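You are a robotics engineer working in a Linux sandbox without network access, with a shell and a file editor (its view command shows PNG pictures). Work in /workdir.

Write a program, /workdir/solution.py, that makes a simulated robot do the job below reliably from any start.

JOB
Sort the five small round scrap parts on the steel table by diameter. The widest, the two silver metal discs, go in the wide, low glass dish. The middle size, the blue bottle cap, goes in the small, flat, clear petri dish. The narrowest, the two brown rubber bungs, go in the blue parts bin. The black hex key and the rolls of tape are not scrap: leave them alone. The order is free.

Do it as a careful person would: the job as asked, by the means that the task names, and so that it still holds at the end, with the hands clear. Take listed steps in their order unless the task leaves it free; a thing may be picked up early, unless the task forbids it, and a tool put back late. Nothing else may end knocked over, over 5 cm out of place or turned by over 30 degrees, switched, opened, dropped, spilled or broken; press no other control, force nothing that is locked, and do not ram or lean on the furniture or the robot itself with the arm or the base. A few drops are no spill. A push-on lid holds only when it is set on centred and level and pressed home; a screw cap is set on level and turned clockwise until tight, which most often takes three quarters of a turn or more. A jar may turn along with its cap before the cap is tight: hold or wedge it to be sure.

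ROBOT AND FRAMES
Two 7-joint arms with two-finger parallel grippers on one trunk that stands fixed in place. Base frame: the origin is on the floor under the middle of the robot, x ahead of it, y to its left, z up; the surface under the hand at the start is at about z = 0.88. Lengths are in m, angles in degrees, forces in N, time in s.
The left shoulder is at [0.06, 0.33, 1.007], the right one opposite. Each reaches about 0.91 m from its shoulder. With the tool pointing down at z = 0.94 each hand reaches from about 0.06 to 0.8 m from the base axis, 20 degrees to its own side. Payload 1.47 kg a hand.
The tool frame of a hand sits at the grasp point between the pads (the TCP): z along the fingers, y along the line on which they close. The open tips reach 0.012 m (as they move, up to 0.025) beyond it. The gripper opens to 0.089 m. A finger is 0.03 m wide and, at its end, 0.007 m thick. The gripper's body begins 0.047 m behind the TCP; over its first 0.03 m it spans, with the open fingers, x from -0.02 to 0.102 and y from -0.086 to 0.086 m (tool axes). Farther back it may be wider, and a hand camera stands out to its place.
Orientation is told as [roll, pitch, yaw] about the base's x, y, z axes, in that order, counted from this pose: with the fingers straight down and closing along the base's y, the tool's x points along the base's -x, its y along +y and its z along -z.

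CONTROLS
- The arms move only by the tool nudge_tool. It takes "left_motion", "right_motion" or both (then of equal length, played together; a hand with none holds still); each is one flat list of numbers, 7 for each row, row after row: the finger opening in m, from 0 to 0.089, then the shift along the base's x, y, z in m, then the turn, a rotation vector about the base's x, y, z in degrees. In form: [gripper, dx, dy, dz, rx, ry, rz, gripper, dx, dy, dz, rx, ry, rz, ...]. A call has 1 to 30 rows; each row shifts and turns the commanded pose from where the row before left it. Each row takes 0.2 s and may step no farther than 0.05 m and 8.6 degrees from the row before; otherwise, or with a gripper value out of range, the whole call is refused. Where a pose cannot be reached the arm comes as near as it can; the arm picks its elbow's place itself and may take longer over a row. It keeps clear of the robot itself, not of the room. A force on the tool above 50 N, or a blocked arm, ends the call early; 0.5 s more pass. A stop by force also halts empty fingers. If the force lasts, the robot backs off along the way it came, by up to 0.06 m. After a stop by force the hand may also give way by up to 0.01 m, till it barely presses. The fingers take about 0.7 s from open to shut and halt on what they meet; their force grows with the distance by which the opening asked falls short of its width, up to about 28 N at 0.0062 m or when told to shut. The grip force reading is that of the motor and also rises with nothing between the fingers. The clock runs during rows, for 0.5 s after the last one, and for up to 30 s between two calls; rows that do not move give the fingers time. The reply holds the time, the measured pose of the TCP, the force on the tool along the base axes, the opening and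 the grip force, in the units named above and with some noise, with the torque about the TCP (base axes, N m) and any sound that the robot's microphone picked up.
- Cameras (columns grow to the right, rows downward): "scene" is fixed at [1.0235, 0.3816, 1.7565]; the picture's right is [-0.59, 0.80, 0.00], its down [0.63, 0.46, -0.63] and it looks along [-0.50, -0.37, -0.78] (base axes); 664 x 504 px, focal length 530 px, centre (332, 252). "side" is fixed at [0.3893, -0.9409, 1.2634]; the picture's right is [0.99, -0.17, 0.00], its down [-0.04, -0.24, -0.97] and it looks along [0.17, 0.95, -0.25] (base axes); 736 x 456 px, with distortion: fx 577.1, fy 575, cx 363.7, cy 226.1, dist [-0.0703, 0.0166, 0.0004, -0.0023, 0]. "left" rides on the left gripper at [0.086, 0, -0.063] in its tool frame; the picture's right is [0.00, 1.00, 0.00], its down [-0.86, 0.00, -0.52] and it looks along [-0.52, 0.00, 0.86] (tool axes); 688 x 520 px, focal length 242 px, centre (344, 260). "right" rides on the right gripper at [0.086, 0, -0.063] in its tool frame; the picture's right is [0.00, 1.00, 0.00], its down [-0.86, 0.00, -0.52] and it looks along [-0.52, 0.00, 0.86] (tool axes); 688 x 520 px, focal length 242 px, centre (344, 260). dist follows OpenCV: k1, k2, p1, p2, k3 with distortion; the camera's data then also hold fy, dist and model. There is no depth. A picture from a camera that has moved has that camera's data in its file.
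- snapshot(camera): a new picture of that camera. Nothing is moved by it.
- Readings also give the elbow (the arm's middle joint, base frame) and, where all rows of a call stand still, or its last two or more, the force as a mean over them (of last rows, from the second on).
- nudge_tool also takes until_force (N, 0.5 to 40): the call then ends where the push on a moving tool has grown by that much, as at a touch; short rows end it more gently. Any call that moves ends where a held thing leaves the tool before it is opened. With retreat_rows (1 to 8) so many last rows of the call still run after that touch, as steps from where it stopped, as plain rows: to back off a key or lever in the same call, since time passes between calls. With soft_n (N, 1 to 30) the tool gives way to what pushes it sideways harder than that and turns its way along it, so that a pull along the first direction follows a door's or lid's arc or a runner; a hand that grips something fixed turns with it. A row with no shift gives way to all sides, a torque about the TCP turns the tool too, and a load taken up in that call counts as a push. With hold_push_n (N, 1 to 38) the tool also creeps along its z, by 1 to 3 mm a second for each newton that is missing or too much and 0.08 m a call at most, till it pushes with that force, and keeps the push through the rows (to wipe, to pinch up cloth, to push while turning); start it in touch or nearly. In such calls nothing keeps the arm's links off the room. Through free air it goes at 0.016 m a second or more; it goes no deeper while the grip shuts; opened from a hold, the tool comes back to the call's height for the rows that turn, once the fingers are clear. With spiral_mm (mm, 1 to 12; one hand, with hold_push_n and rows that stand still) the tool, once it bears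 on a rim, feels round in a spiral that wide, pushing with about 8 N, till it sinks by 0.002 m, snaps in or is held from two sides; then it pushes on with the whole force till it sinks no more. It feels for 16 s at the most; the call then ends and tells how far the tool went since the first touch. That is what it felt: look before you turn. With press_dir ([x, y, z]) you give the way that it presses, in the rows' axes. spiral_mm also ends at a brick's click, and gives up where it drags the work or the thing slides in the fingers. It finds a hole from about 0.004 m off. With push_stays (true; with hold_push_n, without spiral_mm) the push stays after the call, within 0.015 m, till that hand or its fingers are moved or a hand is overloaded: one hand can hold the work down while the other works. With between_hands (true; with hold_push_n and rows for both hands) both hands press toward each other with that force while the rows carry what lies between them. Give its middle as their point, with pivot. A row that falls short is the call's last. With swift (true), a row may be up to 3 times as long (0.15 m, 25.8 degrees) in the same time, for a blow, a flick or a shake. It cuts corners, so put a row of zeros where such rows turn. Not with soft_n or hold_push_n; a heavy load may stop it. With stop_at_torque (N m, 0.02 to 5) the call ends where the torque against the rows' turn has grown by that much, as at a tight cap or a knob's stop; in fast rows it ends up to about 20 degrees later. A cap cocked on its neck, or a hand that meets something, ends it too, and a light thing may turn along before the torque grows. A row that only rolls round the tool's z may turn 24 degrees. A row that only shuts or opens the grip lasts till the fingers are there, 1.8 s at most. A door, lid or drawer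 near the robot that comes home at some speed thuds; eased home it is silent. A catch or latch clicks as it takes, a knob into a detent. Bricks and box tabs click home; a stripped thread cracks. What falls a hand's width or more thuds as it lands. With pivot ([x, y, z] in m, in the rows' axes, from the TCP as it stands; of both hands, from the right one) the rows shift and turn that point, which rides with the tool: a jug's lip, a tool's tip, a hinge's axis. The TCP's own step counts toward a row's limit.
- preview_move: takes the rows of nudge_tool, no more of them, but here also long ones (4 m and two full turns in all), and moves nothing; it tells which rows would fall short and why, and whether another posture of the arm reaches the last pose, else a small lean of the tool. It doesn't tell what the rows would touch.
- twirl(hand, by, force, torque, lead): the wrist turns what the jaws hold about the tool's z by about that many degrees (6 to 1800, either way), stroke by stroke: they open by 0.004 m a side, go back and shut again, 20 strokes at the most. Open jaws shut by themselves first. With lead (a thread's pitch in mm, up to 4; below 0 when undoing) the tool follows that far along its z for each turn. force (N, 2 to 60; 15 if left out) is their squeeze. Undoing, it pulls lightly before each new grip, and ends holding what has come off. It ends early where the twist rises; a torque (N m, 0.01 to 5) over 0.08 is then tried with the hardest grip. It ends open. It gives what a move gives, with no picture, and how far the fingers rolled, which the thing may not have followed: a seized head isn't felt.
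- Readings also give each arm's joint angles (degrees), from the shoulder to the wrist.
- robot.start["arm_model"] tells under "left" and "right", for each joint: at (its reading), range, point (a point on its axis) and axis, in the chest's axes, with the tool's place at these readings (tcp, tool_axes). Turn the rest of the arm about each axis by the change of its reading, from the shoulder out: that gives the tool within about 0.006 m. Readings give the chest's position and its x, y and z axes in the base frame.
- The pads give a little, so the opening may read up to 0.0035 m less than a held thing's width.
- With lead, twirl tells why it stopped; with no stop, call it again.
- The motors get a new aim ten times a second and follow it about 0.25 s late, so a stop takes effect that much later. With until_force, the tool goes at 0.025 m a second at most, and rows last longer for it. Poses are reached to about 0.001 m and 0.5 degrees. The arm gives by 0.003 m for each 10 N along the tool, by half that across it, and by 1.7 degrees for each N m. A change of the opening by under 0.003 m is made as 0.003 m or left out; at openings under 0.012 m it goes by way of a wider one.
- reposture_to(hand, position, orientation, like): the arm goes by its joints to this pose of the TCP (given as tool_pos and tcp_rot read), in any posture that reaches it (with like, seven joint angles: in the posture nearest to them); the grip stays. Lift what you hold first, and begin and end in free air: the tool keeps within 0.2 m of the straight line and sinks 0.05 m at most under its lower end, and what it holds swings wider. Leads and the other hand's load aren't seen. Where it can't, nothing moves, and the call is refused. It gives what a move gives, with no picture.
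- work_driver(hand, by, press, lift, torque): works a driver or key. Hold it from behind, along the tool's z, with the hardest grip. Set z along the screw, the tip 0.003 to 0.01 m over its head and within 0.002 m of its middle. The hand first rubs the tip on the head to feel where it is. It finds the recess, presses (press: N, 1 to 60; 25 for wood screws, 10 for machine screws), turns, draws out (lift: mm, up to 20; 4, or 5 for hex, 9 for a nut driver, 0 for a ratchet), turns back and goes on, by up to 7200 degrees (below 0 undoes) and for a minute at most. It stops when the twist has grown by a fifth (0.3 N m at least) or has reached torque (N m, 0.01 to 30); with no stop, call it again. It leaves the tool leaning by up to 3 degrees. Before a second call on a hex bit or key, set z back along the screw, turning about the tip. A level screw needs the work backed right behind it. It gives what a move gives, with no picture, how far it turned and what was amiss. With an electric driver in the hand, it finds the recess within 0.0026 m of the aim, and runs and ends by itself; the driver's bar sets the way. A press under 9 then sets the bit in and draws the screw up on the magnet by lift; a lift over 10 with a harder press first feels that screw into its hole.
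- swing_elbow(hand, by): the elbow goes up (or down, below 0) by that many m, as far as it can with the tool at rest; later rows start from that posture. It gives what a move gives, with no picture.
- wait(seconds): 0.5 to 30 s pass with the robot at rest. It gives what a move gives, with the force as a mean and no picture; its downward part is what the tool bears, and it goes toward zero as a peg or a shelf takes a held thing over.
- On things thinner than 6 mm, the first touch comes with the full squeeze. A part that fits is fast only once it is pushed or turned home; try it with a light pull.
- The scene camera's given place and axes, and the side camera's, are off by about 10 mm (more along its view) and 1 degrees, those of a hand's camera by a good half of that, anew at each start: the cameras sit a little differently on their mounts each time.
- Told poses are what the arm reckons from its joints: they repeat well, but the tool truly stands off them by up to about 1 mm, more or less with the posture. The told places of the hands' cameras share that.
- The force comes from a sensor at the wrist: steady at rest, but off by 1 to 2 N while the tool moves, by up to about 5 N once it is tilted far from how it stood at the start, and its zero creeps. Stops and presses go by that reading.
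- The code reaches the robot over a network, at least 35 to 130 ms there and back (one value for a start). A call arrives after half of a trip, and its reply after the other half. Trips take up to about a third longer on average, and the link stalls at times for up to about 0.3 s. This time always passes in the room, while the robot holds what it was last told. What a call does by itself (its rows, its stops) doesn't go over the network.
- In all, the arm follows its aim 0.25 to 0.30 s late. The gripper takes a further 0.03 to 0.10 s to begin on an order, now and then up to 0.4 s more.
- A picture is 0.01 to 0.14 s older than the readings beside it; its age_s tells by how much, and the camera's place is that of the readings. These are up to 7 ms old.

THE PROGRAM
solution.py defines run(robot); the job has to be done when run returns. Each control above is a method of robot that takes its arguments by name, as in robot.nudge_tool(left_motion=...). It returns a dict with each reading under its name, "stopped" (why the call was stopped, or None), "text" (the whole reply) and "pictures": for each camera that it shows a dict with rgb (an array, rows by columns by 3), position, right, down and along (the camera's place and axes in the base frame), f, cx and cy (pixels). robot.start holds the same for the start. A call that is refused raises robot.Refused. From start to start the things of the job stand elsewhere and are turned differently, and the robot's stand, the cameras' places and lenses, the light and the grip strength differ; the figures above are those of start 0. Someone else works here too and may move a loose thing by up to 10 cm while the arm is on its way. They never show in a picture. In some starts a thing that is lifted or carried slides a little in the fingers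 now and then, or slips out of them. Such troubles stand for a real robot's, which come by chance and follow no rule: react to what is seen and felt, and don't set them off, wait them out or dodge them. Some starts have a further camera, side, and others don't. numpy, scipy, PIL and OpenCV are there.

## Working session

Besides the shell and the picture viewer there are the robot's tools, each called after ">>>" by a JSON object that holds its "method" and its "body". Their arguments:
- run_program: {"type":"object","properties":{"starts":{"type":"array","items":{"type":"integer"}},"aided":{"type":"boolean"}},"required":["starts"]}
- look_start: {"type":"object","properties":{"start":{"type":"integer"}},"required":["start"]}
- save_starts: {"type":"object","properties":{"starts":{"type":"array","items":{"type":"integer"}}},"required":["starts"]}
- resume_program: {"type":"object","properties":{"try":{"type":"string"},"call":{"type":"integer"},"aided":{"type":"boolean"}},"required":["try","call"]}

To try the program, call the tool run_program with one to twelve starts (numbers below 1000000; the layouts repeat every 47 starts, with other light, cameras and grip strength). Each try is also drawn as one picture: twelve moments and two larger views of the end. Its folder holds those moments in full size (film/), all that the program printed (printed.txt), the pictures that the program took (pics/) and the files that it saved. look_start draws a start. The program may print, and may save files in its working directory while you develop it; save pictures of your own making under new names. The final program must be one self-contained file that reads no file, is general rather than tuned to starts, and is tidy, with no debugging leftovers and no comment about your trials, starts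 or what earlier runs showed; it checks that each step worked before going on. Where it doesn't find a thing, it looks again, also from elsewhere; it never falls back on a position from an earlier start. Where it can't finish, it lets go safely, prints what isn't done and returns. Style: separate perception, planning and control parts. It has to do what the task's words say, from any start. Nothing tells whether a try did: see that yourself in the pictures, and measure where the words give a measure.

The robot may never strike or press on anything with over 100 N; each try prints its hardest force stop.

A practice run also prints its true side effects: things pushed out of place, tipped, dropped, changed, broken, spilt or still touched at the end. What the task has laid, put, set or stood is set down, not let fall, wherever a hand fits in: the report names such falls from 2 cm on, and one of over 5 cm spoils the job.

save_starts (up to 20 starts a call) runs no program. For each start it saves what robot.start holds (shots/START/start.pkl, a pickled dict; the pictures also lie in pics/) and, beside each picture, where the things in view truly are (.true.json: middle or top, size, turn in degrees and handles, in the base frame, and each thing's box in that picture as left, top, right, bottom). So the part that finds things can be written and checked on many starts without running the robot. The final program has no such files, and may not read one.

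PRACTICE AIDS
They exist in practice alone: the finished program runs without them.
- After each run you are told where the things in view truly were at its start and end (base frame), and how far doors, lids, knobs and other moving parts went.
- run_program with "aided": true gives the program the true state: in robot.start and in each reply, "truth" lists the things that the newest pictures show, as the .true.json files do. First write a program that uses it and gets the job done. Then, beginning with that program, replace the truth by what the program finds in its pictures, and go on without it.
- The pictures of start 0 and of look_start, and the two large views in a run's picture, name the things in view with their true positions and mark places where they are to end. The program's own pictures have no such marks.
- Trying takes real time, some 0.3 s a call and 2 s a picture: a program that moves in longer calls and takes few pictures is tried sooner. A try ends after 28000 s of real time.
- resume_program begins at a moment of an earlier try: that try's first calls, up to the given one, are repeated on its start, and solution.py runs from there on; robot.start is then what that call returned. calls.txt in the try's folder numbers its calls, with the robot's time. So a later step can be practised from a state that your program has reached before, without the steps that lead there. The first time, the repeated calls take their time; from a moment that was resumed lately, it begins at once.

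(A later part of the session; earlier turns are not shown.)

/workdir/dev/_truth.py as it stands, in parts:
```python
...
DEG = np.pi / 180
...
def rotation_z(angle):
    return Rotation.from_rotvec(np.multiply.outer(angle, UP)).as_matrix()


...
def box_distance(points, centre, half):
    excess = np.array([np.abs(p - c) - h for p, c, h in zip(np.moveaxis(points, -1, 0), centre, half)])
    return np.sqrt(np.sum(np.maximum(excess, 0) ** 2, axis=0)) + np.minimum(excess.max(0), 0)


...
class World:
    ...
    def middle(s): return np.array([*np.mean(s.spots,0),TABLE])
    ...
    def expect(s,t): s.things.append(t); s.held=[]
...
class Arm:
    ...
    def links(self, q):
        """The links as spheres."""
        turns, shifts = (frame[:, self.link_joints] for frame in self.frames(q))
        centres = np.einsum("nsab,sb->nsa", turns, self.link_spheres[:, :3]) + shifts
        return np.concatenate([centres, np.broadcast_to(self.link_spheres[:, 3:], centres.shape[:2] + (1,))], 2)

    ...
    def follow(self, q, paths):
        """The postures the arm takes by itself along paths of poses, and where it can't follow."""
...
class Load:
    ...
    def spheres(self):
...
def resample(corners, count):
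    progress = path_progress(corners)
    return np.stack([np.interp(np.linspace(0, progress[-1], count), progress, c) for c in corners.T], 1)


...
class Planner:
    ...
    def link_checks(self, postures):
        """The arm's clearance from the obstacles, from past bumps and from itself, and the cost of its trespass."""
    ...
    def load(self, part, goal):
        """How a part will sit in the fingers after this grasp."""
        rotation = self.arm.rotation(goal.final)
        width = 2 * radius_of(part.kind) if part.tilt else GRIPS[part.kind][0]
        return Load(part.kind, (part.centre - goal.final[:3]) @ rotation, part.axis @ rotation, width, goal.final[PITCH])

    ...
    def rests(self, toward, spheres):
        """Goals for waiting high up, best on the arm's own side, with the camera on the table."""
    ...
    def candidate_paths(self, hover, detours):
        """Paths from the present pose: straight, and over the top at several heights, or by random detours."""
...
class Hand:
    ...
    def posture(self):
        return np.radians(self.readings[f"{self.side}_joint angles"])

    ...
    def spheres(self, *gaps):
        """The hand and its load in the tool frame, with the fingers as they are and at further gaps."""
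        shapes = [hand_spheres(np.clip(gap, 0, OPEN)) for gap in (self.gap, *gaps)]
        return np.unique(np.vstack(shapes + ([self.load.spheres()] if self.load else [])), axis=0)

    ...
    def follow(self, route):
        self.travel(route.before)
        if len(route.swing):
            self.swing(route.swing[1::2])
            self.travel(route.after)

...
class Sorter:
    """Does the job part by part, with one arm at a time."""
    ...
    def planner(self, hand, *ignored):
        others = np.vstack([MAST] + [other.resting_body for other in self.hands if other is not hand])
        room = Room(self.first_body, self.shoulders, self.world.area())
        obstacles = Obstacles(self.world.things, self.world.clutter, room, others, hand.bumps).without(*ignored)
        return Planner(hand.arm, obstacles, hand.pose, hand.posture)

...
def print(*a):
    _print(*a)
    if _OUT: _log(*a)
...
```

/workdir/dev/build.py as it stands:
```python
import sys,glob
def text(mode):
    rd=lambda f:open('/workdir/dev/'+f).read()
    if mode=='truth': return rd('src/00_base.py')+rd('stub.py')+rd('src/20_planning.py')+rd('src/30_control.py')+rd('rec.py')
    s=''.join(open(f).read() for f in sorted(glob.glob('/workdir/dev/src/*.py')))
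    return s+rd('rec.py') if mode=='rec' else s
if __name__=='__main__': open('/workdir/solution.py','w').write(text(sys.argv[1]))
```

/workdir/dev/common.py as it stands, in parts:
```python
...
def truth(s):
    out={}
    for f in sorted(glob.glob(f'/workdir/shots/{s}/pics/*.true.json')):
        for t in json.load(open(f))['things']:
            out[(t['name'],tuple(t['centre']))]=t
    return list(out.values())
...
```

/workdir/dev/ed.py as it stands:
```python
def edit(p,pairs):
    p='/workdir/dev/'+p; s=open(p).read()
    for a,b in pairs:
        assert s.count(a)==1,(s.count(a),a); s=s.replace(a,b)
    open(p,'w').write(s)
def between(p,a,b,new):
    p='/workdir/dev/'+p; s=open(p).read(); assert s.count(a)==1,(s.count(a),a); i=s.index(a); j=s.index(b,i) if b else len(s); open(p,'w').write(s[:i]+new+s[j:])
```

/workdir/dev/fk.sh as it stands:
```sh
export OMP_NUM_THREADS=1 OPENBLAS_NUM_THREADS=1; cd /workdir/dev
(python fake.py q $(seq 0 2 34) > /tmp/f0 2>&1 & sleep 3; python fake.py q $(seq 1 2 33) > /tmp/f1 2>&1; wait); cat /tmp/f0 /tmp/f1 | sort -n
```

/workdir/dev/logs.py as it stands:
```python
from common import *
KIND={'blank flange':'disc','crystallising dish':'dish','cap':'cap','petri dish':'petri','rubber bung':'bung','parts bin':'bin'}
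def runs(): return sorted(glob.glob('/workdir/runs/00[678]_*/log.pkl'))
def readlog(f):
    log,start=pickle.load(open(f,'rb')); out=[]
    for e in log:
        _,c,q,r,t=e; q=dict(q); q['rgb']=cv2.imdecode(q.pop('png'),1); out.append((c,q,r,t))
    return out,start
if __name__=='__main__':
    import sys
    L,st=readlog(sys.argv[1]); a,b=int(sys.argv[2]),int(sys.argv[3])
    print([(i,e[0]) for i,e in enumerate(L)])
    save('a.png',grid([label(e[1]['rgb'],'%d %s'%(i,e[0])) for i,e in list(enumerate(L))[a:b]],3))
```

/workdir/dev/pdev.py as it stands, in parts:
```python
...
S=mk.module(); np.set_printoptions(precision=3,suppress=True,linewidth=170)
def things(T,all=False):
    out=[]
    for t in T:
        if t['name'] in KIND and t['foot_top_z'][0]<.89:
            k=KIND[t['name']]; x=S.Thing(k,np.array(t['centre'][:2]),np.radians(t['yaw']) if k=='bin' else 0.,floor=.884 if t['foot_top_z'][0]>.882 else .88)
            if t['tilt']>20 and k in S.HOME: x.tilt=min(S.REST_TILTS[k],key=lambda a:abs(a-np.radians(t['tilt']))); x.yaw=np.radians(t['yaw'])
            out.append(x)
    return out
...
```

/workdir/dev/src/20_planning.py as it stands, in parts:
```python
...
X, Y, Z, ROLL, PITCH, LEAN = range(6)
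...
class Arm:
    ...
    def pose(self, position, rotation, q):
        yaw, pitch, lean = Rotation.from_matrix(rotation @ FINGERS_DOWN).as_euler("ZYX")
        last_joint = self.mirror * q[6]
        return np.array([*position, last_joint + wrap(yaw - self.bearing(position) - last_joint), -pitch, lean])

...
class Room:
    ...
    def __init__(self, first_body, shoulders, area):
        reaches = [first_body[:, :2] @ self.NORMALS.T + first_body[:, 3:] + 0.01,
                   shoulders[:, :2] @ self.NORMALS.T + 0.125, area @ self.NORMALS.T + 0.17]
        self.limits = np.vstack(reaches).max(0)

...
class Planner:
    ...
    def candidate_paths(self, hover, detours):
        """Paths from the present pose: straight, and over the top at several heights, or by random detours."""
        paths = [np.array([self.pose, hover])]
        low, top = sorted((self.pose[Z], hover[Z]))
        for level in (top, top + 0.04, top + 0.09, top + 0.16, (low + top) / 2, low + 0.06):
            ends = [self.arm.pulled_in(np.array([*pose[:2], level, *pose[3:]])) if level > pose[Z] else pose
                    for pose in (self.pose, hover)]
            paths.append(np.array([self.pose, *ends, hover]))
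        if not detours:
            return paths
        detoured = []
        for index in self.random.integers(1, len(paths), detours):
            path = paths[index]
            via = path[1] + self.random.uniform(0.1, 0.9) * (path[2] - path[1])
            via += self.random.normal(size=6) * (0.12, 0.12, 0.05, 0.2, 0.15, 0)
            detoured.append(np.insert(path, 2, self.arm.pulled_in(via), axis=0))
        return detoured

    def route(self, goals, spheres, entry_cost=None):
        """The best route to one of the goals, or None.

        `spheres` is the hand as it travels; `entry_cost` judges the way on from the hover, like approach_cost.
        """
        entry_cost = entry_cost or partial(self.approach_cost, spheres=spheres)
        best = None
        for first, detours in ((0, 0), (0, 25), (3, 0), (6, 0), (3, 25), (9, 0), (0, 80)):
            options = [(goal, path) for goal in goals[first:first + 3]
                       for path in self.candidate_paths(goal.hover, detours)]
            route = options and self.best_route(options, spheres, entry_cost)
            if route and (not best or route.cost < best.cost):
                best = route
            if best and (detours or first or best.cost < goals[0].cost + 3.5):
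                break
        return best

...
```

```bash
cd /workdir/dev; python - <<'E'
from ed import *
edit('src/20_planning.py',[('''        if not detours:
            return paths
''','''        if abs(hover[ROLL] - self.pose[ROLL]) > 50 * DEG:   # rolled with the fingers down, the wrist stays over the tool
            ends = [self.pose + share * (hover - self.pose) for share in (0.25, 0.75)]
            ends = [np.array([*end[:2], top, pose[ROLL], 0, 0]) for end, pose in zip(ends, (self.pose, hover))]
            paths.append(np.array([self.pose, *map(self.arm.pulled_in, ends), hover]))
        if not detours:
            return paths
'''),('best.cost < goals[0].cost + 3.5','best.cost < goals[0].cost + 2.5')])
E
sh fk.sh | cut -c1-170; python build.py rec
```

```text
0 cpu 26 t 156 clut 0.035 post 0.107 rack -0.014 bottle 0.239 falls [-3, -2, -1, -4, 4, 4, -3] bin 0.001 sw 4 sl 2 ha 0
1 cpu 19 t 128 clut 0.049 post 0.297 rack 0.209 bottle 0.317 falls [-3, -1, -1, -3, 3] bin 0.000 sw 3 sl 0 ha 0
2 cpu 20 t 120 clut 0.023 post 0.185 rack 0.023 bottle 0.310 falls [-3, -2, -3, 2, 5] bin 0.000 sw 0 sl 0 ha 0
3 cpu 28 t 156 clut 0.018 post 0.097 rack 0.014 bottle 0.255 falls [-3, -1, -2, 26, -4, 19, -3] bin 0.001 sw 3 sl 2 ha 0
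4 cpu 26 t 145 clut 0.004 post 0.074 rack -0.020 bottle 0.281 falls [-3, -2, -2, -3, 3, 2, -3] bin 0.001 sw 1 sl 2 ha 0
5 cpu 19 t 127 clut 0.029 post 0.081 rack 0.038 bottle 0.252 falls [-3, -2, -3, 3, 3] bin 0.000 sw 2 sl 0 ha 0
6 cpu 27 t 171 clut 0.024 post 0.138 rack 0.018 bottle 0.167 falls [-3, -2, -2, -4, 2, 5, -3] bin 0.001 sw 2 sl 2 ha 0
7 cpu 26 t 161 clut 0.034 post 0.156 rack 0.050 bottle 0.364 falls [-3, -2, -2, -3, 3, 2, -3] bin 0.001 sw 3 sl 2 ha 0
8 cpu 25 t 168 clut 0.034 post 0.052 rack -0.027 bottle 0.286 falls [-3, -1, -1, -3, 4, 0, -3] bin 0.001 sw 3 sl 2 ha 0
9 cpu 17 t 134 clut 0.036 post 0.269 rack 0.245 bottle 0.117 falls [-3, -2, -3, -3, 1] bin 0.000 sw 2 sl 0 ha 0
10 cpu 20 t 139 clut 0.014 post 0.116 rack 0.039 bottle 0.231 falls [-3, -1, -1, 4, 15] bin 0.000 sw 4 sl 0 ha 0
11 cpu 28 t 163 clut 0.046 post 0.078 rack 0.013 bottle 0.119 falls [-3, -2, -3, -3, 3, 18, -3] bin 0.001 sw 3 sl 2 ha 0
12 cpu 25 t 176 clut 0.019 post 0.120 rack 0.040 bottle 0.305 falls [-3, -3, -3, -4, 3, 3, -3] bin 0.001 sw 5 sl 2 ha 0
13 cpu 17 t 133 clut 0.032 post 0.105 rack -0.026 bottle 0.293 falls [-3, -2, -2, 1, 1] bin 0.000 sw 2 sl 0 ha 0
14 cpu 27 t 151 clut 0.011 post 0.137 rack 0.025 bottle 0.319 falls [-3, -1, -3, -4, 1, 5, -3] bin 0.001 sw 1 sl 2 ha 0
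15 cpu 16 t 125 clut 0.041 post 0.182 rack 0.124 bottle 0.071 falls [-3, -1, -1, -3, -2] bin 0.000 sw 1 sl 0 ha 0
16 cpu 21 t 138 clut 0.038 post 0.108 rack 0.024 bottle 0.189 falls [-3, -1, -2, 4, 14] bin 0.000 sw 2 sl 0 ha 0
17 cpu 26 t 166 clut 0.007 post 0.163 rack 0.007 bottle 0.306 falls [-3, 0, -3, -3, 3, 6, -3] bin 0.001 sw 2 sl 2 ha 0
18 cpu 23 t 129 clut 0.054 post 0.096 rack -0.153 bottle 0.094 falls [-3, -2, -3, -2, 2] bin 0.000 sw 2 sl 0 ha 0 Trouble: the left arm has no free way there.
19 cpu 29 t 168 clut 0.029 post 0.090 rack 0.019 bottle 0.139 falls [-3, -1, -3, -4, 0, 2, -3] bin 0.001 sw 5 sl 2 ha 0
20 cpu 22 t 143 clut 0.032 post 0.140 rack 0.028 bottle 0.367 falls [-3, -1, -3, 15, 20] bin 0.000 sw 3 sl 0 ha 0
21 cpu 28 t 165 clut 0.039 post 0.097 rack 0.024 bottle 0.274 falls [-3, -2, -3, -4, 3, 5, -3] bin 0.001 sw 3 sl 2 ha 0
22 cpu 24 t 147 clut 0.024 post -0.003 rack -0.087 bottle 0.151 falls [-3, -2, -2, -4, 2, 3, -3] bin 0.001 sw 1 sl 2 ha 0
23 cpu 27 t 150 clut 0.033 post 0.152 rack 0.009 bottle 0.246 falls [-3, -1, -3, -3, -1, 4, -3] bin 0.001 sw 2 sl 2 ha 0
24 cpu 27 t 158 clut 0.045 post 0.105 rack 0.026 bottle 0.094 falls [-3, -2, -2, 18, -3, 3, -3] bin 0.001 sw 3 sl 2 ha 0
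25 cpu 20 t 149 clut 0.011 post 0.137 rack 0.022 bottle 0.165 falls [-3, -2, -3, -1, 2] bin 0.000 sw 4 sl 0 ha 0
26 cpu 20 t 134 clut 0.036 post 0.074 rack 0.017 bottle 0.099 falls [-3, -2, -1, 1, 1] bin 0.000 sw 4 sl 0 ha 0
27 cpu 28 t 164 clut 0.025 post 0.115 rack 0.055 bottle 0.198 falls [-3, -1, -3, 21, -3, 4, -3] bin 0.001 sw 6 sl 2 ha 0
28 cpu 22 t 122 clut 0.029 post 0.119 rack 0.016 bottle 0.208 falls [-3, -1, 0, 16, 16] bin 0.000 sw 2 sl 0 ha 0
29 cpu 20 t 133 clut 0.033 post 0.134 rack 0.022 bottle 0.061 falls [-3, -1, -3, 9, 11] bin 0.000 sw 2 sl 0 ha 0
30 cpu 21 t 119 clut 0.004 post 0.146 rack 0.029 bottle 0.326 falls [-3, -2, -2, 5, 25] bin 0.000 sw 1 sl 0 ha 0
31 cpu 21 t 141 clut 0.029 post 0.159 rack 0.147 bottle 0.196 falls [-3, -2, -2, -1, -2] bin 0.000 sw 3 sl 0 ha 0
32 cpu 28 t 167 clut 0.030 post 0.144 rack 0.021 bottle 0.357 falls [-3, -1, -3, -3, 4, 6, -3] bin 0.001 sw 3 sl 2 ha 0
33 cpu 22 t 137 clut 0.037 post 0.090 rack 0.023 bottle 0.178 falls [-3, -2, -1, 3, 15] bin 0.000 sw 4 sl 0 ha 0
34 cpu 19 t 134 clut 0.009 post 0.138 rack 0.016 bottle 0.189 falls [-3, -3, -1, 1, -1] bin 0.000 sw 1 sl 0 ha 0
```

```bash
cd /workdir/dev; cat > t9.py <<'E'
from pdev import *
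n=22; st=load(n); T=truth(n); TH=things(T); cap=[t for t in T if t['name']=='cap'][0]; R=S.rotation_z(np.radians(cap['yaw']))[:2,:2]; o=np.array(cap['centre'][:2]); print('post',o+R@[.16,-.62])
class R_: start=st
s=S.Sorter(R_); [s.world.expect(t) for t in TH]; s.world.visited=[t.xy for t in TH]; print(np.array(s.world.visited))
h=s.hands[1]; P=s.planner(h); sp=h.spheres(); G=P.rests(s.world.middle(),sp)
for g in G[:3]:
    print('goal',g.cost,g.final)
    for path in P.candidate_paths(g.hover,0)[::7]:
        q,f=h.arm.follow(h.posture[None],S.resample(path,40)[None]); L=h.arm.links(q[0]); d=S.box_distance((L[...,:2]-o)@R,(.16,-.62),(.02,.02))-L[...,3]; i,j=np.unravel_index(d.argmin(),d.shape)
        print('  ',len(path),'start %.3f min %.3f'%(d[0].min(),d.min()),i,L[i,j],h.arm.link_joints[j],'tresp',P.link_checks(q)[1].max().round(2),f.any())
E
python t9.py
```

```text
post [ 0.128 -0.495]
[[ 0.651  0.368]
 [ 0.446  0.251]
 [ 0.709  0.054]
 [ 0.453  0.057]
 [ 0.512 -0.137]
 [ 0.436 -0.033]
 [ 0.928  0.144]
 [ 0.525 -0.364]]
goal 0.6926990816987242 [ 0.508 -0.291  1.35   0.403  0.611  0.   ]
   2 start 0.033 min 0.006 34 [ 0.121 -0.416  1.42   0.045] 3 tresp 0.29 False
   4 start 0.033 min 0.001 39 [ 0.115 -0.422  1.415  0.045] 3 tresp 0.52 False
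goal 0.7171157662100083 [ 0.508 -0.291  1.41   0.403  0.873  0.   ]
   2 start 0.033 min -0.000 30 [ 0.115 -0.423  1.425  0.045] 3 tresp 0.69 False
   4 start 0.033 min 0.020 20 [ 0.098 -0.413  1.649  0.041] 4 tresp 2.71 True
goal 0.7526990816987245 [ 0.449 -0.296  1.41   0.403  0.611  0.   ]
   2 start 0.033 min 0.010 31 [ 0.106 -0.415  1.432  0.045] 3 tresp 0.33 False
   4 start 0.033 min -0.015 39 [ 0.099 -0.453  1.42   0.045] 3 tresp 2.83 True
```

```bash
cd /workdir/dev; python - <<'E'
from ed import *
edit('src/20_planning.py',[('''first_body[:, 3:] + 0.01,
                   shoulders[:, :2] @ self.NORMALS.T + 0.125, area @ self.NORMALS.T + 0.17]''','''first_body[:, 3:],
                   shoulders[:, :2] @ self.NORMALS.T + 0.105, area @ self.NORMALS.T + 0.14]''')])
E
sh fk.sh | awk '{print $1,$7,$9,$11,$13,$0~/Trouble|Not/?"TROUBLE":""}' | paste - - - ; grep -E "Trouble|Not" /tmp/f0 /tmp/f1 | cut -c1-250; python build.py rec
```

```text
0 0.037 0.095 0.003 0.239 	1 0.048 0.276 0.236 0.325 	2 0.024 0.197 0.043 0.310 
3 0.018 0.095 0.006 0.255 	4 0.009 0.097 0.005 0.295 	5 0.030 0.078 0.044 0.252 
6 0.028 0.149 0.053 0.167 	7 0.028 0.156 0.050 0.364 	8 0.035 0.061 -0.009 0.292 
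9 0.036 0.282 0.245 0.117 	10 0.014 0.140 0.045 0.244 	11 0.026 0.137 0.012 0.119 
12 0.019 0.119 0.036 0.341 	13 0.032 0.087 -0.030 0.293 	14 0.011 0.151 0.047 0.319 
15 0.041 0.199 0.154 0.071 	16 0.034 0.105 0.048 0.189 	17 0.007 0.146 -0.006 0.289 
18 0.054 0.116 -0.155 0.094 TROUBLE	19 0.019 0.090 0.028 0.139 	20 0.029 0.156 0.032 0.388 
21 0.033 0.109 0.048 0.274 	22 0.027 0.024 -0.038 0.151 	23 0.040 0.092 0.015 0.246 
24 0.045 0.115 0.049 0.094 	25 0.011 0.142 0.044 0.165 	26 0.034 0.076 0.021 0.099 
27 0.025 0.131 0.043 0.202 	28 0.029 0.128 0.042 0.208 	29 0.029 0.147 0.048 0.061 
30 0.003 0.157 0.051 0.324 	31 0.028 0.219 0.156 0.186 	32 0.036 0.156 0.051 0.381 
33 0.032 0.104 0.044 0.178 	34 0.012 0.137 0.014 0.189 	
/tmp/f0:18 cpu 22 t 131 clut 0.054 post 0.116 rack -0.155 bottle 0.094 falls [-3, -1, -3, -2, 1] bin 0.000 sw 2 sl 0 ha 0 Trouble: the left arm has no free way there.
```

>>> {"method": "run_program", "body": {"starts": [17,18,19,22,20,21,23,24], "aided": true}}

```text
start 17: the program ran to its end; ended at 321 s after 188 calls; force stops 0; side effects: none; picture: runs/010_start17/film.png
truly, at the start (base frame, m): blank flange middle [0.721, 0.227, 0.89], turned -45.0 degrees; crystallising dish middle [0.562, 0.109, 0.922], turned -45.0 degrees; blank flange middle [0.735, 0.099, 0.89], turned -45.0 degrees; cap middle [0.523, -0.085, 0.893], turned -45.0 degrees; petri dish middle [0.632, -0.146, 0.887], turned -151.0 degrees; rubber bung middle [0.469, -0.053, 0.895], turned -57.0 degrees; parts bin middle [0.875, -0.013, 0.942], turned -147.0 degrees; rubber bung middle [0.838, -0.251, 0.895], turned -175.0 degrees; grey spray bottle trigger middle [0.623, 0.549, 1.135], turned to -0.0 degrees (shut 0.0, open 20.0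); grey spray bottle middle [0.607, 0.573, 1.035], turned -55.0 degrees; lab wipes box middle [0.545, 0.398, 1.051], turned -56.0 degrees
truly, at the end (base frame, m): blank flange middle [0.541, 0.132, 0.894], turned -59.0 degrees; crystallising dish middle [0.562, 0.109, 0.922], turned -45.0 degrees; blank flange middle [0.565, 0.07, 0.894], turned -90.0 degrees; cap middle [0.634, -0.147, 0.897], turned -39.0 degrees; petri dish middle [0.633, -0.147, 0.887], turned -150.0 degrees; rubber bung middle [0.469, -0.053, 0.895], turned -57.0 degrees; parts bin middle [0.874, -0.011, 0.943], turned -147.0 degrees; rubber bung middle [0.838, -0.251, 0.895], turned -175.0 degrees; grey spray bottle trigger middle [0.623, 0.549, 1.135], turned to -0.0 degrees (shut 0.0, open 20.0); lab wipes box middle [0.545, 0.398, 1.051], turned -56.0 degrees
truly, parts that move: grey spray bottle trigger turns from 0 (shut) to 20 (open) degrees: -0 at the start, -0 to -0 on the way, -0 at the end
Trouble: the disc isn't where it was.
Trouble: no hand can get at the bung.
Trouble: no hand can get at the bung.
Trouble: no hand can get at the bung.
Trouble: no hand can get at the bung.
Trouble: no hand can get at the bung.
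Trouble: no hand can get at the bung.
Trouble: no hand can get at the bung.
Trouble: no hand can get at the bung.
Trouble: no hand can get at the bung.
Not done: a bung is not in the bin; a bung is not in the bin.
calls 188 t 321 cpu 103 take 4 slide_bin 2 hand_over 9 look_closely 11 recover 10 swing 1

start 18: the program ran to its end; ended at 187 s after 100 calls; force stops 0; side effects: none; picture: runs/010_start18/film.png
truly, at the start (base frame, m): blank flange middle [0.35, 0.67, 0.89], turned 0.0 degrees; crystallising dish middle [0.32, 0.475, 0.922], turned 0.0 degrees; blank flange middle [0.533, 0.512, 0.89], turned -128.0 degrees; cap middle [0.43, 0.31, 0.893], turned 0.0 degrees; petri dish middle [0.611, 0.27, 0.887], turned -129.0 degrees; rubber bung middle [0.347, 0.314, 0.895], turned -124.0 degrees; parts bin middle [0.698, 0.522, 0.942], turned 0.0 degrees; rubber bung middle [0.864, 0.102, 0.895], turned -123.0 degrees
truly, at the end (base frame, m): blank flange middle [0.344, 0.505, 0.894], turned -26.0 degrees; crystallising dish middle [0.32, 0.475, 0.922], turned 0.0 degrees; blank flange middle [0.323, 0.438, 0.894], turned -89.0 degrees; cap middle [0.612, 0.271, 0.897], turned -2.0 degrees; petri dish middle [0.611, 0.27, 0.887], turned -129.0 degrees; rubber bung middle [0.731, 0.553, 0.899], turned -95.0 degrees; parts bin middle [0.698, 0.522, 0.942], turned 0.0 degrees; rubber bung middle [0.72, 0.474, 0.899], turned -99.0 degrees
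truly, parts that move: grey spray bottle trigger turns from 0 (shut) to 20 (open) degrees: -0 at the start, -0 to -0 on the way, -0 at the end; yellow spray bottle trigger turns from 0 (shut) to 20 (open) degrees: -0 at the start, -0 to -0 on the way, -0 at the end
All five parts are sorted.
calls 100 t 187 cpu 30 take 5 swing 2

start 19: the program ran to its end; ended at 266 s after 144 calls; force stops 0; side effects: none; picture: runs/010_start19/film.png
truly, at the start (base frame, m): blank flange middle [0.651, 0.156, 0.89], turned -45.0 degrees; crystallising dish middle [0.523, 0.066, 0.922], turned 139.0 degrees; blank flange middle [0.861, 0.083, 0.89], turned -48.0 degrees; cap middle [0.453, -0.156, 0.893], turned -45.0 degrees; petri dish middle [0.477, -0.284, 0.887], turned -3.0 degrees; rubber bung middle [0.572, -0.125, 0.895], turned 153.0 degrees; parts bin middle [0.805, -0.17, 0.942], turned 9.0 degrees; rubber bung middle [0.58, -0.543, 0.895], turned 114.0 degrees; grey spray bottle trigger middle [0.553, 0.478, 1.135], turned to -0.0 degrees (shut 0.0, open 20.0); grey spray bottle middle [0.536, 0.502, 1.035], turned -55.0 degrees; lab wipes box middle [0.475, 0.327, 1.051], turned -56.0 degrees; large glass jar middle [0.511, 0.714, 0.885], turned -45.0 degrees
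truly, at the end (base frame, m): blank flange middle [0.496, 0.065, 0.894], turned -63.0 degrees; crystallising dish middle [0.523, 0.066, 0.922], turned 139.0 degrees; blank flange middle [0.567, 0.079, 0.894], turned -12.0 degrees; cap middle [0.477, -0.284, 0.897], turned -63.0 degrees; petri dish middle [0.477, -0.284, 0.887], turned -3.0 degrees; rubber bung middle [0.849, -0.214, 0.899], turned 177.0 degrees; parts bin middle [0.805, -0.175, 0.942], turned 9.0 degrees; rubber bung middle [0.789, -0.223, 0.899], turned -58.0 degrees; grey spray bottle trigger middle [0.553, 0.478, 1.135], turned to -0.0 degrees (shut 0.0, open 20.0); lab wipes box middle [0.475, 0.327, 1.051], turned -56.0 degrees; grey spray bottle middle [0.536, 0.502, 1.035], turned -55.0 degrees
truly, parts that move: grey spray bottle trigger turns from 0 (shut) to 20 (open) degrees: -0 at the start, -0 to -0 on the way, -0 at the end; yellow spray bottle trigger turns from 0 (shut) to 20 (open) degrees: -0 at the start, -0 to -0 on the way, -0 at the end
All five parts are sorted.
calls 144 t 266 cpu 49 take 5 slide_bin 2 look_closely 1 swing 5

start 22: the program ran to its end; ended at 248 s after 128 calls; force stops 0; side effects: none; picture: runs/010_start22/film.png
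truly, at the start (base frame, m): blank flange middle [0.651, 0.368, 0.89], turned -45.0 degrees; crystallising dish middle [0.446, 0.251, 0.922], turned 138.0 degrees; blank flange middle [0.709, 0.054, 0.89], turned 147.0 degrees; cap middle [0.453, 0.057, 0.893], turned -45.0 degrees; petri dish middle [0.512, -0.137, 0.887], turned 0.0 degrees; rubber bung middle [0.436, -0.033, 0.895], turned 158.0 degrees; parts bin middle [0.928, 0.144, 0.942], turned -78.0 degrees; rubber bung middle [0.525, -0.364, 0.895], turned -37.0 degrees; lab wipes box middle [0.475, 0.539, 1.051], turned -56.0 degrees
truly, at the end (base frame, m): blank flange middle [0.459, 0.212, 0.894], turned -100.0 degrees; crystallising dish middle [0.446, 0.251, 0.922], turned 138.0 degrees; blank flange middle [0.474, 0.28, 0.894], turned -118.0 degrees; cap middle [0.514, -0.138, 0.897], turned -66.0 degrees; petri dish middle [0.513, -0.137, 0.887], turned 0.0 degrees; rubber bung middle [0.888, 0.114, 0.899], turned 89.0 degrees; parts bin middle [0.927, 0.141, 0.942], turned -79.0 degrees; rubber bung middle [0.935, 0.151, 0.899], turned 74.0 degrees; yellow spray bottle trigger middle [0.673, -0.576, 1.185], turned to -0.0 degrees (shut 0.0, open 20.0); lab wipes box middle [0.475, 0.539, 1.051], turned -56.0 degrees
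truly, parts that move: yellow spray bottle trigger turns from 0 (shut) to 20 (open) degrees: -0 at the start, -0 to -0 on the way, -0 at the end; grey spray bottle trigger turns from 0 (shut) to 20 (open) degrees: -0 at the start, -0 to -0 on the way, -0 at the end
All five parts are sorted.
calls 128 t 248 cpu 42 take 5 slide_bin 2 look_closely 1

start 20: the program ran to its end; ended at 212 s after 112 calls; force stops 0; side effects: none; picture: runs/010_start20/film.png
truly, at the start (base frame, m): blank flange middle [0.651, 0.226, 0.89], turned -45.0 degrees; crystallising dish middle [0.421, 0.18, 0.922], turned -47.0 degrees; blank flange middle [0.87, 0.176, 0.89], turned -179.0 degrees; cap middle [0.453, -0.085, 0.893], turned -45.0 degrees; petri dish middle [0.586, -0.159, 0.887], turned -27.0 degrees; rubber bung middle [0.392, -0.054, 0.895], turned -23.0 degrees; parts bin middle [0.809, -0.093, 0.942], turned -129.0 degrees; rubber bung middle [0.428, -0.223, 0.895], turned 49.0 degrees; lab wipes box middle [0.475, 0.398, 1.051], turned -56.0 degrees
truly, at the end (base frame, m): blank flange middle [0.422, 0.145, 0.894], turned -118.0 degrees; crystallising dish middle [0.421, 0.18, 0.922], turned -47.0 degrees; blank flange middle [0.462, 0.208, 0.894], turned -132.0 degrees; cap middle [0.587, -0.16, 0.897], turned -41.0 degrees; petri dish middle [0.587, -0.16, 0.887], turned -27.0 degrees; rubber bung middle [0.797, -0.085, 0.899], turned 169.0 degrees; parts bin middle [0.809, -0.093, 0.942], turned -130.0 degrees; rubber bung middle [0.847, -0.077, 0.899], turned 52.0 degrees; grey spray bottle trigger middle [0.553, 0.549, 1.135], turned to -0.0 degrees (shut 0.0, open 20.0); lab wipes box middle [0.475, 0.398, 1.051],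 turned -56.0 degrees
truly, parts that move: grey spray bottle trigger turns from 0 (shut) to 20 (open) degrees: -0 at the start, -0 to -0 on the way, -0 at the end
All five parts are sorted.
calls 112 t 211 cpu 32 take 5 swing 3

start 21: the program ran to its end; ended at 245 s after 134 calls; force stops 0; side effects: bung bin was pushed out of place; picture: runs/010_start21/film.png
truly, at the start (base frame, m): blank flange middle [0.615, 0.262, 0.89], turned -45.0 degrees; crystallising dish middle [0.428, 0.158, 0.922], turned 134.0 degrees; blank flange middle [0.768, 0.101, 0.89], turned -110.0 degrees; cap middle [0.417, -0.049, 0.893], turned -45.0 degrees; petri dish middle [0.575, -0.099, 0.887], turned 23.0 degrees; rubber bung middle [0.494, -0.023, 0.895], turned 51.0 degrees; parts bin middle [0.89, -0.051, 0.942], turned 143.0 degrees; rubber bung middle [0.506, -0.301, 0.895], turned -39.0 degrees; lab wipes box middle [0.439, 0.433, 1.051], turned -56.0 degrees; masking tape roll middle [0.665, -0.29, 0.904], turned -45.0 degrees
truly, at the end (base frame, m): blank flange middle [0.424, 0.12, 0.894], turned -110.0 degrees; crystallising dish middle [0.428, 0.158, 0.922], turned 134.0 degrees; blank flange middle [0.473, 0.167, 0.894], turned -71.0 degrees; cap middle [0.578, -0.098, 0.897], turned -59.0 degrees; petri dish middle [0.575, -0.099, 0.887], turned 23.0 degrees; rubber bung middle [0.924, -0.065, 0.899], turned 69.0 degrees; parts bin middle [0.949, -0.045, 0.942], turned 142.0 degrees; rubber bung middle [0.996, -0.068, 0.901], turned 122.0 degrees; grey spray bottle trigger middle [0.517, 0.585, 1.135], turned to -0.0 degrees (shut 0.0, open 20.0); lab wipes box middle [0.439, 0.433, 1.051], turned -56.0 degrees
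truly, parts that move: grey spray bottle trigger turns from 0 (shut) to 20 (open) degrees: -0 at the start, -0 to -0 on the way, -0 at the end; yellow spray bottle trigger turns from 0 (shut) to 20 (open) degrees: -0 at the start, -0 to -0 on the way, -0 at the end
All five parts are sorted.
calls 134 t 245 cpu 46 take 5 slide_bin 2 look_closely 1 swing 2

start 23: the program ran to its end; ended at 1388 s after 637 calls; force stops 0; side effects: bung on the floor; picture: runs/010_start23/film.png
truly, at the start (base frame, m): blank flange middle [0.65, 0.227, 0.89], turned -45.0 degrees; crystallising dish middle [0.491, 0.109, 0.922], turned -45.0 degrees; blank flange middle [0.678, 0.026, 0.89], turned -64.0 degrees; cap middle [0.453, -0.085, 0.893], turned -45.0 degrees; petri dish middle [0.492, -0.249, 0.887], turned -116.0 degrees; rubber bung middle [0.619, -0.186, 0.895], turned -133.0 degrees; parts bin middle [0.868, -0.051, 0.942], turned -145.0 degrees; rubber bung middle [0.533, -0.421, 0.895], turned 55.0 degrees
truly, at the end (base frame, m): blank flange middle [0.493, 0.148, 0.894], turned -99.0 degrees; crystallising dish middle [0.491, 0.109, 0.922], turned -45.0 degrees; blank flange middle [0.499, 0.076, 0.894], turned -72.0 degrees; cap middle [0.492, -0.249, 0.897], turned -58.0 degrees; petri dish middle [0.492, -0.25, 0.887], turned -116.0 degrees; rubber bung middle [0.863, -0.008, 0.899], turned -114.0 degrees; parts bin middle [0.868, -0.051, 0.943], turned -145.0 degrees; rubber bung middle [0.22, -0.184, 0.017], turned 55.0 degrees; grey spray bottle trigger middle [0.552, 0.549, 1.135], turned to -0.0 degrees (shut 0.0, open 20.0); lab wipes box middle [0.474, 0.398, 1.051], turned -56.0 degrees
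truly, parts that move: grey spray bottle trigger turns from 0 (shut) to 20 (open) degrees: -0 at the start, -0 to -0 on the way, -0 at the end; yellow spray bottle trigger turns from 0 (shut) to 20 (open) degrees: -0 at the start, -0 to -0 on the way, -0 at the end
Trouble: the bung slipped out of the fingers.
Trouble: the left arm didn't take its new posture.
Not done: a bung wasn't found.
calls 637 t 1388 cpu 200 take 5 look_closely 153 recover 2 swing 22

start 24: the program ran to its end; ended at 295 s after 160 calls; force stops 0; side effects: none; picture: runs/010_start24/film.png
truly, at the start (base frame, m): blank flange middle [0.615, 0.262, 0.89], turned -45.0 degrees; crystallising dish middle [0.456, 0.145, 0.922], turned -45.0 degrees; blank flange middle [0.703, 0.167, 0.89], turned 22.0 degrees; cap middle [0.417, -0.049, 0.893], turned -45.0 degrees; petri dish middle [0.594, -0.186, 0.887], turned -135.0 degrees; rubber bung middle [0.617, 0.004, 0.895], turned 118.0 degrees; parts bin middle [0.827, -0.054, 0.942], turned -22.0 degrees; rubber bung middle [0.547, -0.468, 0.895], turned -15.0 degrees; lab wipes box middle [0.439, 0.433, 1.051], turned -56.0 degrees
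truly, at the end (base frame, m): blank flange middle [0.453, 0.107, 0.894], turned -137.0 degrees; crystallising dish middle [0.456, 0.145, 0.922], turned -45.0 degrees; blank flange middle [0.439, 0.175, 0.894], turned 10.0 degrees; cap middle [0.596, -0.185, 0.897], turned -20.0 degrees; petri dish middle [0.594, -0.187, 0.887], turned -135.0 degrees; rubber bung middle [0.617, 0.004, 0.895], turned 118.0 degrees; parts bin middle [0.827, -0.055, 0.942], turned -23.0 degrees; rubber bung middle [0.823, -0.038, 0.899], turned 141.0 degrees; grey spray bottle trigger middle [0.517, 0.585, 1.135], turned to -0.0 degrees (shut 0.0, open 20.0); lab wipes box middle [0.439, 0.433, 1.051], turned -56.0 degrees
truly, parts that move: grey spray bottle trigger turns from 0 (shut) to 20 (open) degrees: -0 at the start, -0 to -0 on the way, -0 at the end; yellow spray bottle trigger turns from 0 (shut) to 20 (open) degrees: -0 at the start, -0 to -0 on the way, -0 at the end
Trouble: the right arm has no free way there.
Trouble: the right arm has no free way there.
Trouble: the right arm has no free way there.
Trouble: the right arm has no free way there.
Trouble: the right arm has no free way there.
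Trouble: the right arm has no free way there.
Trouble: the right arm has no free way there.
Trouble: the right arm has no free way there.
Not done: a bung is not in the bin.
calls 160 t 294 cpu 104 take 12 slide_bin 2 look_closely 2 recover 8 swing 2
```

```bash
cd /workdir; ls; ls dev dev/src runs | head -100; wc -l dev/src/*.py solution.py
```

```text
dev
pics
runs
shots
solution.py
start0
view
dev:
_built.py
_truth.py
build.py
cal.pkl
cc.py
common.py
ed.py
fake.py
fk.sh
kin.py
lay.py
logs.py
maps.py
mk.py
ov.py
p1.py
p2.py
p3.py
p3r.py
p3v.py
p4.py
p5.py
p6.py
par.sh
pcal.py
pdev.py
probe_head.py
rec.py
rp.py
src
src_bak1
stub.py
t1.py
t2.py
t3.py
t4.py
t5.py
t6.py
t7.py
t8.py
t9.py
tbin.py
tbin2.py
tbin3.py
tlay.py
tplan.py

dev/src:
00_base.py
10_perception.py
20_planning.py
30_control.py

runs:
003_start0
004_start0
005_start0
006_start0
006_start6
007_start14
008_start1
008_start10
008_start11
008_start12
008_start13
008_start2
008_start3
008_start4
008_start5
008_start7
008_start8
008_start9
009_start15
009_start16
009_start17
009_start18
009_start19
009_start4
010_start17
010_start18
010_start19
010_start20
010_start21
010_start22
010_start23
010_start24
   206 dev/src/00_base.py
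   620 dev/src/10_perception.py
   701 dev/src/20_planning.py
   488 dev/src/30_control.py
  2075 solution.py
  4090 total
```

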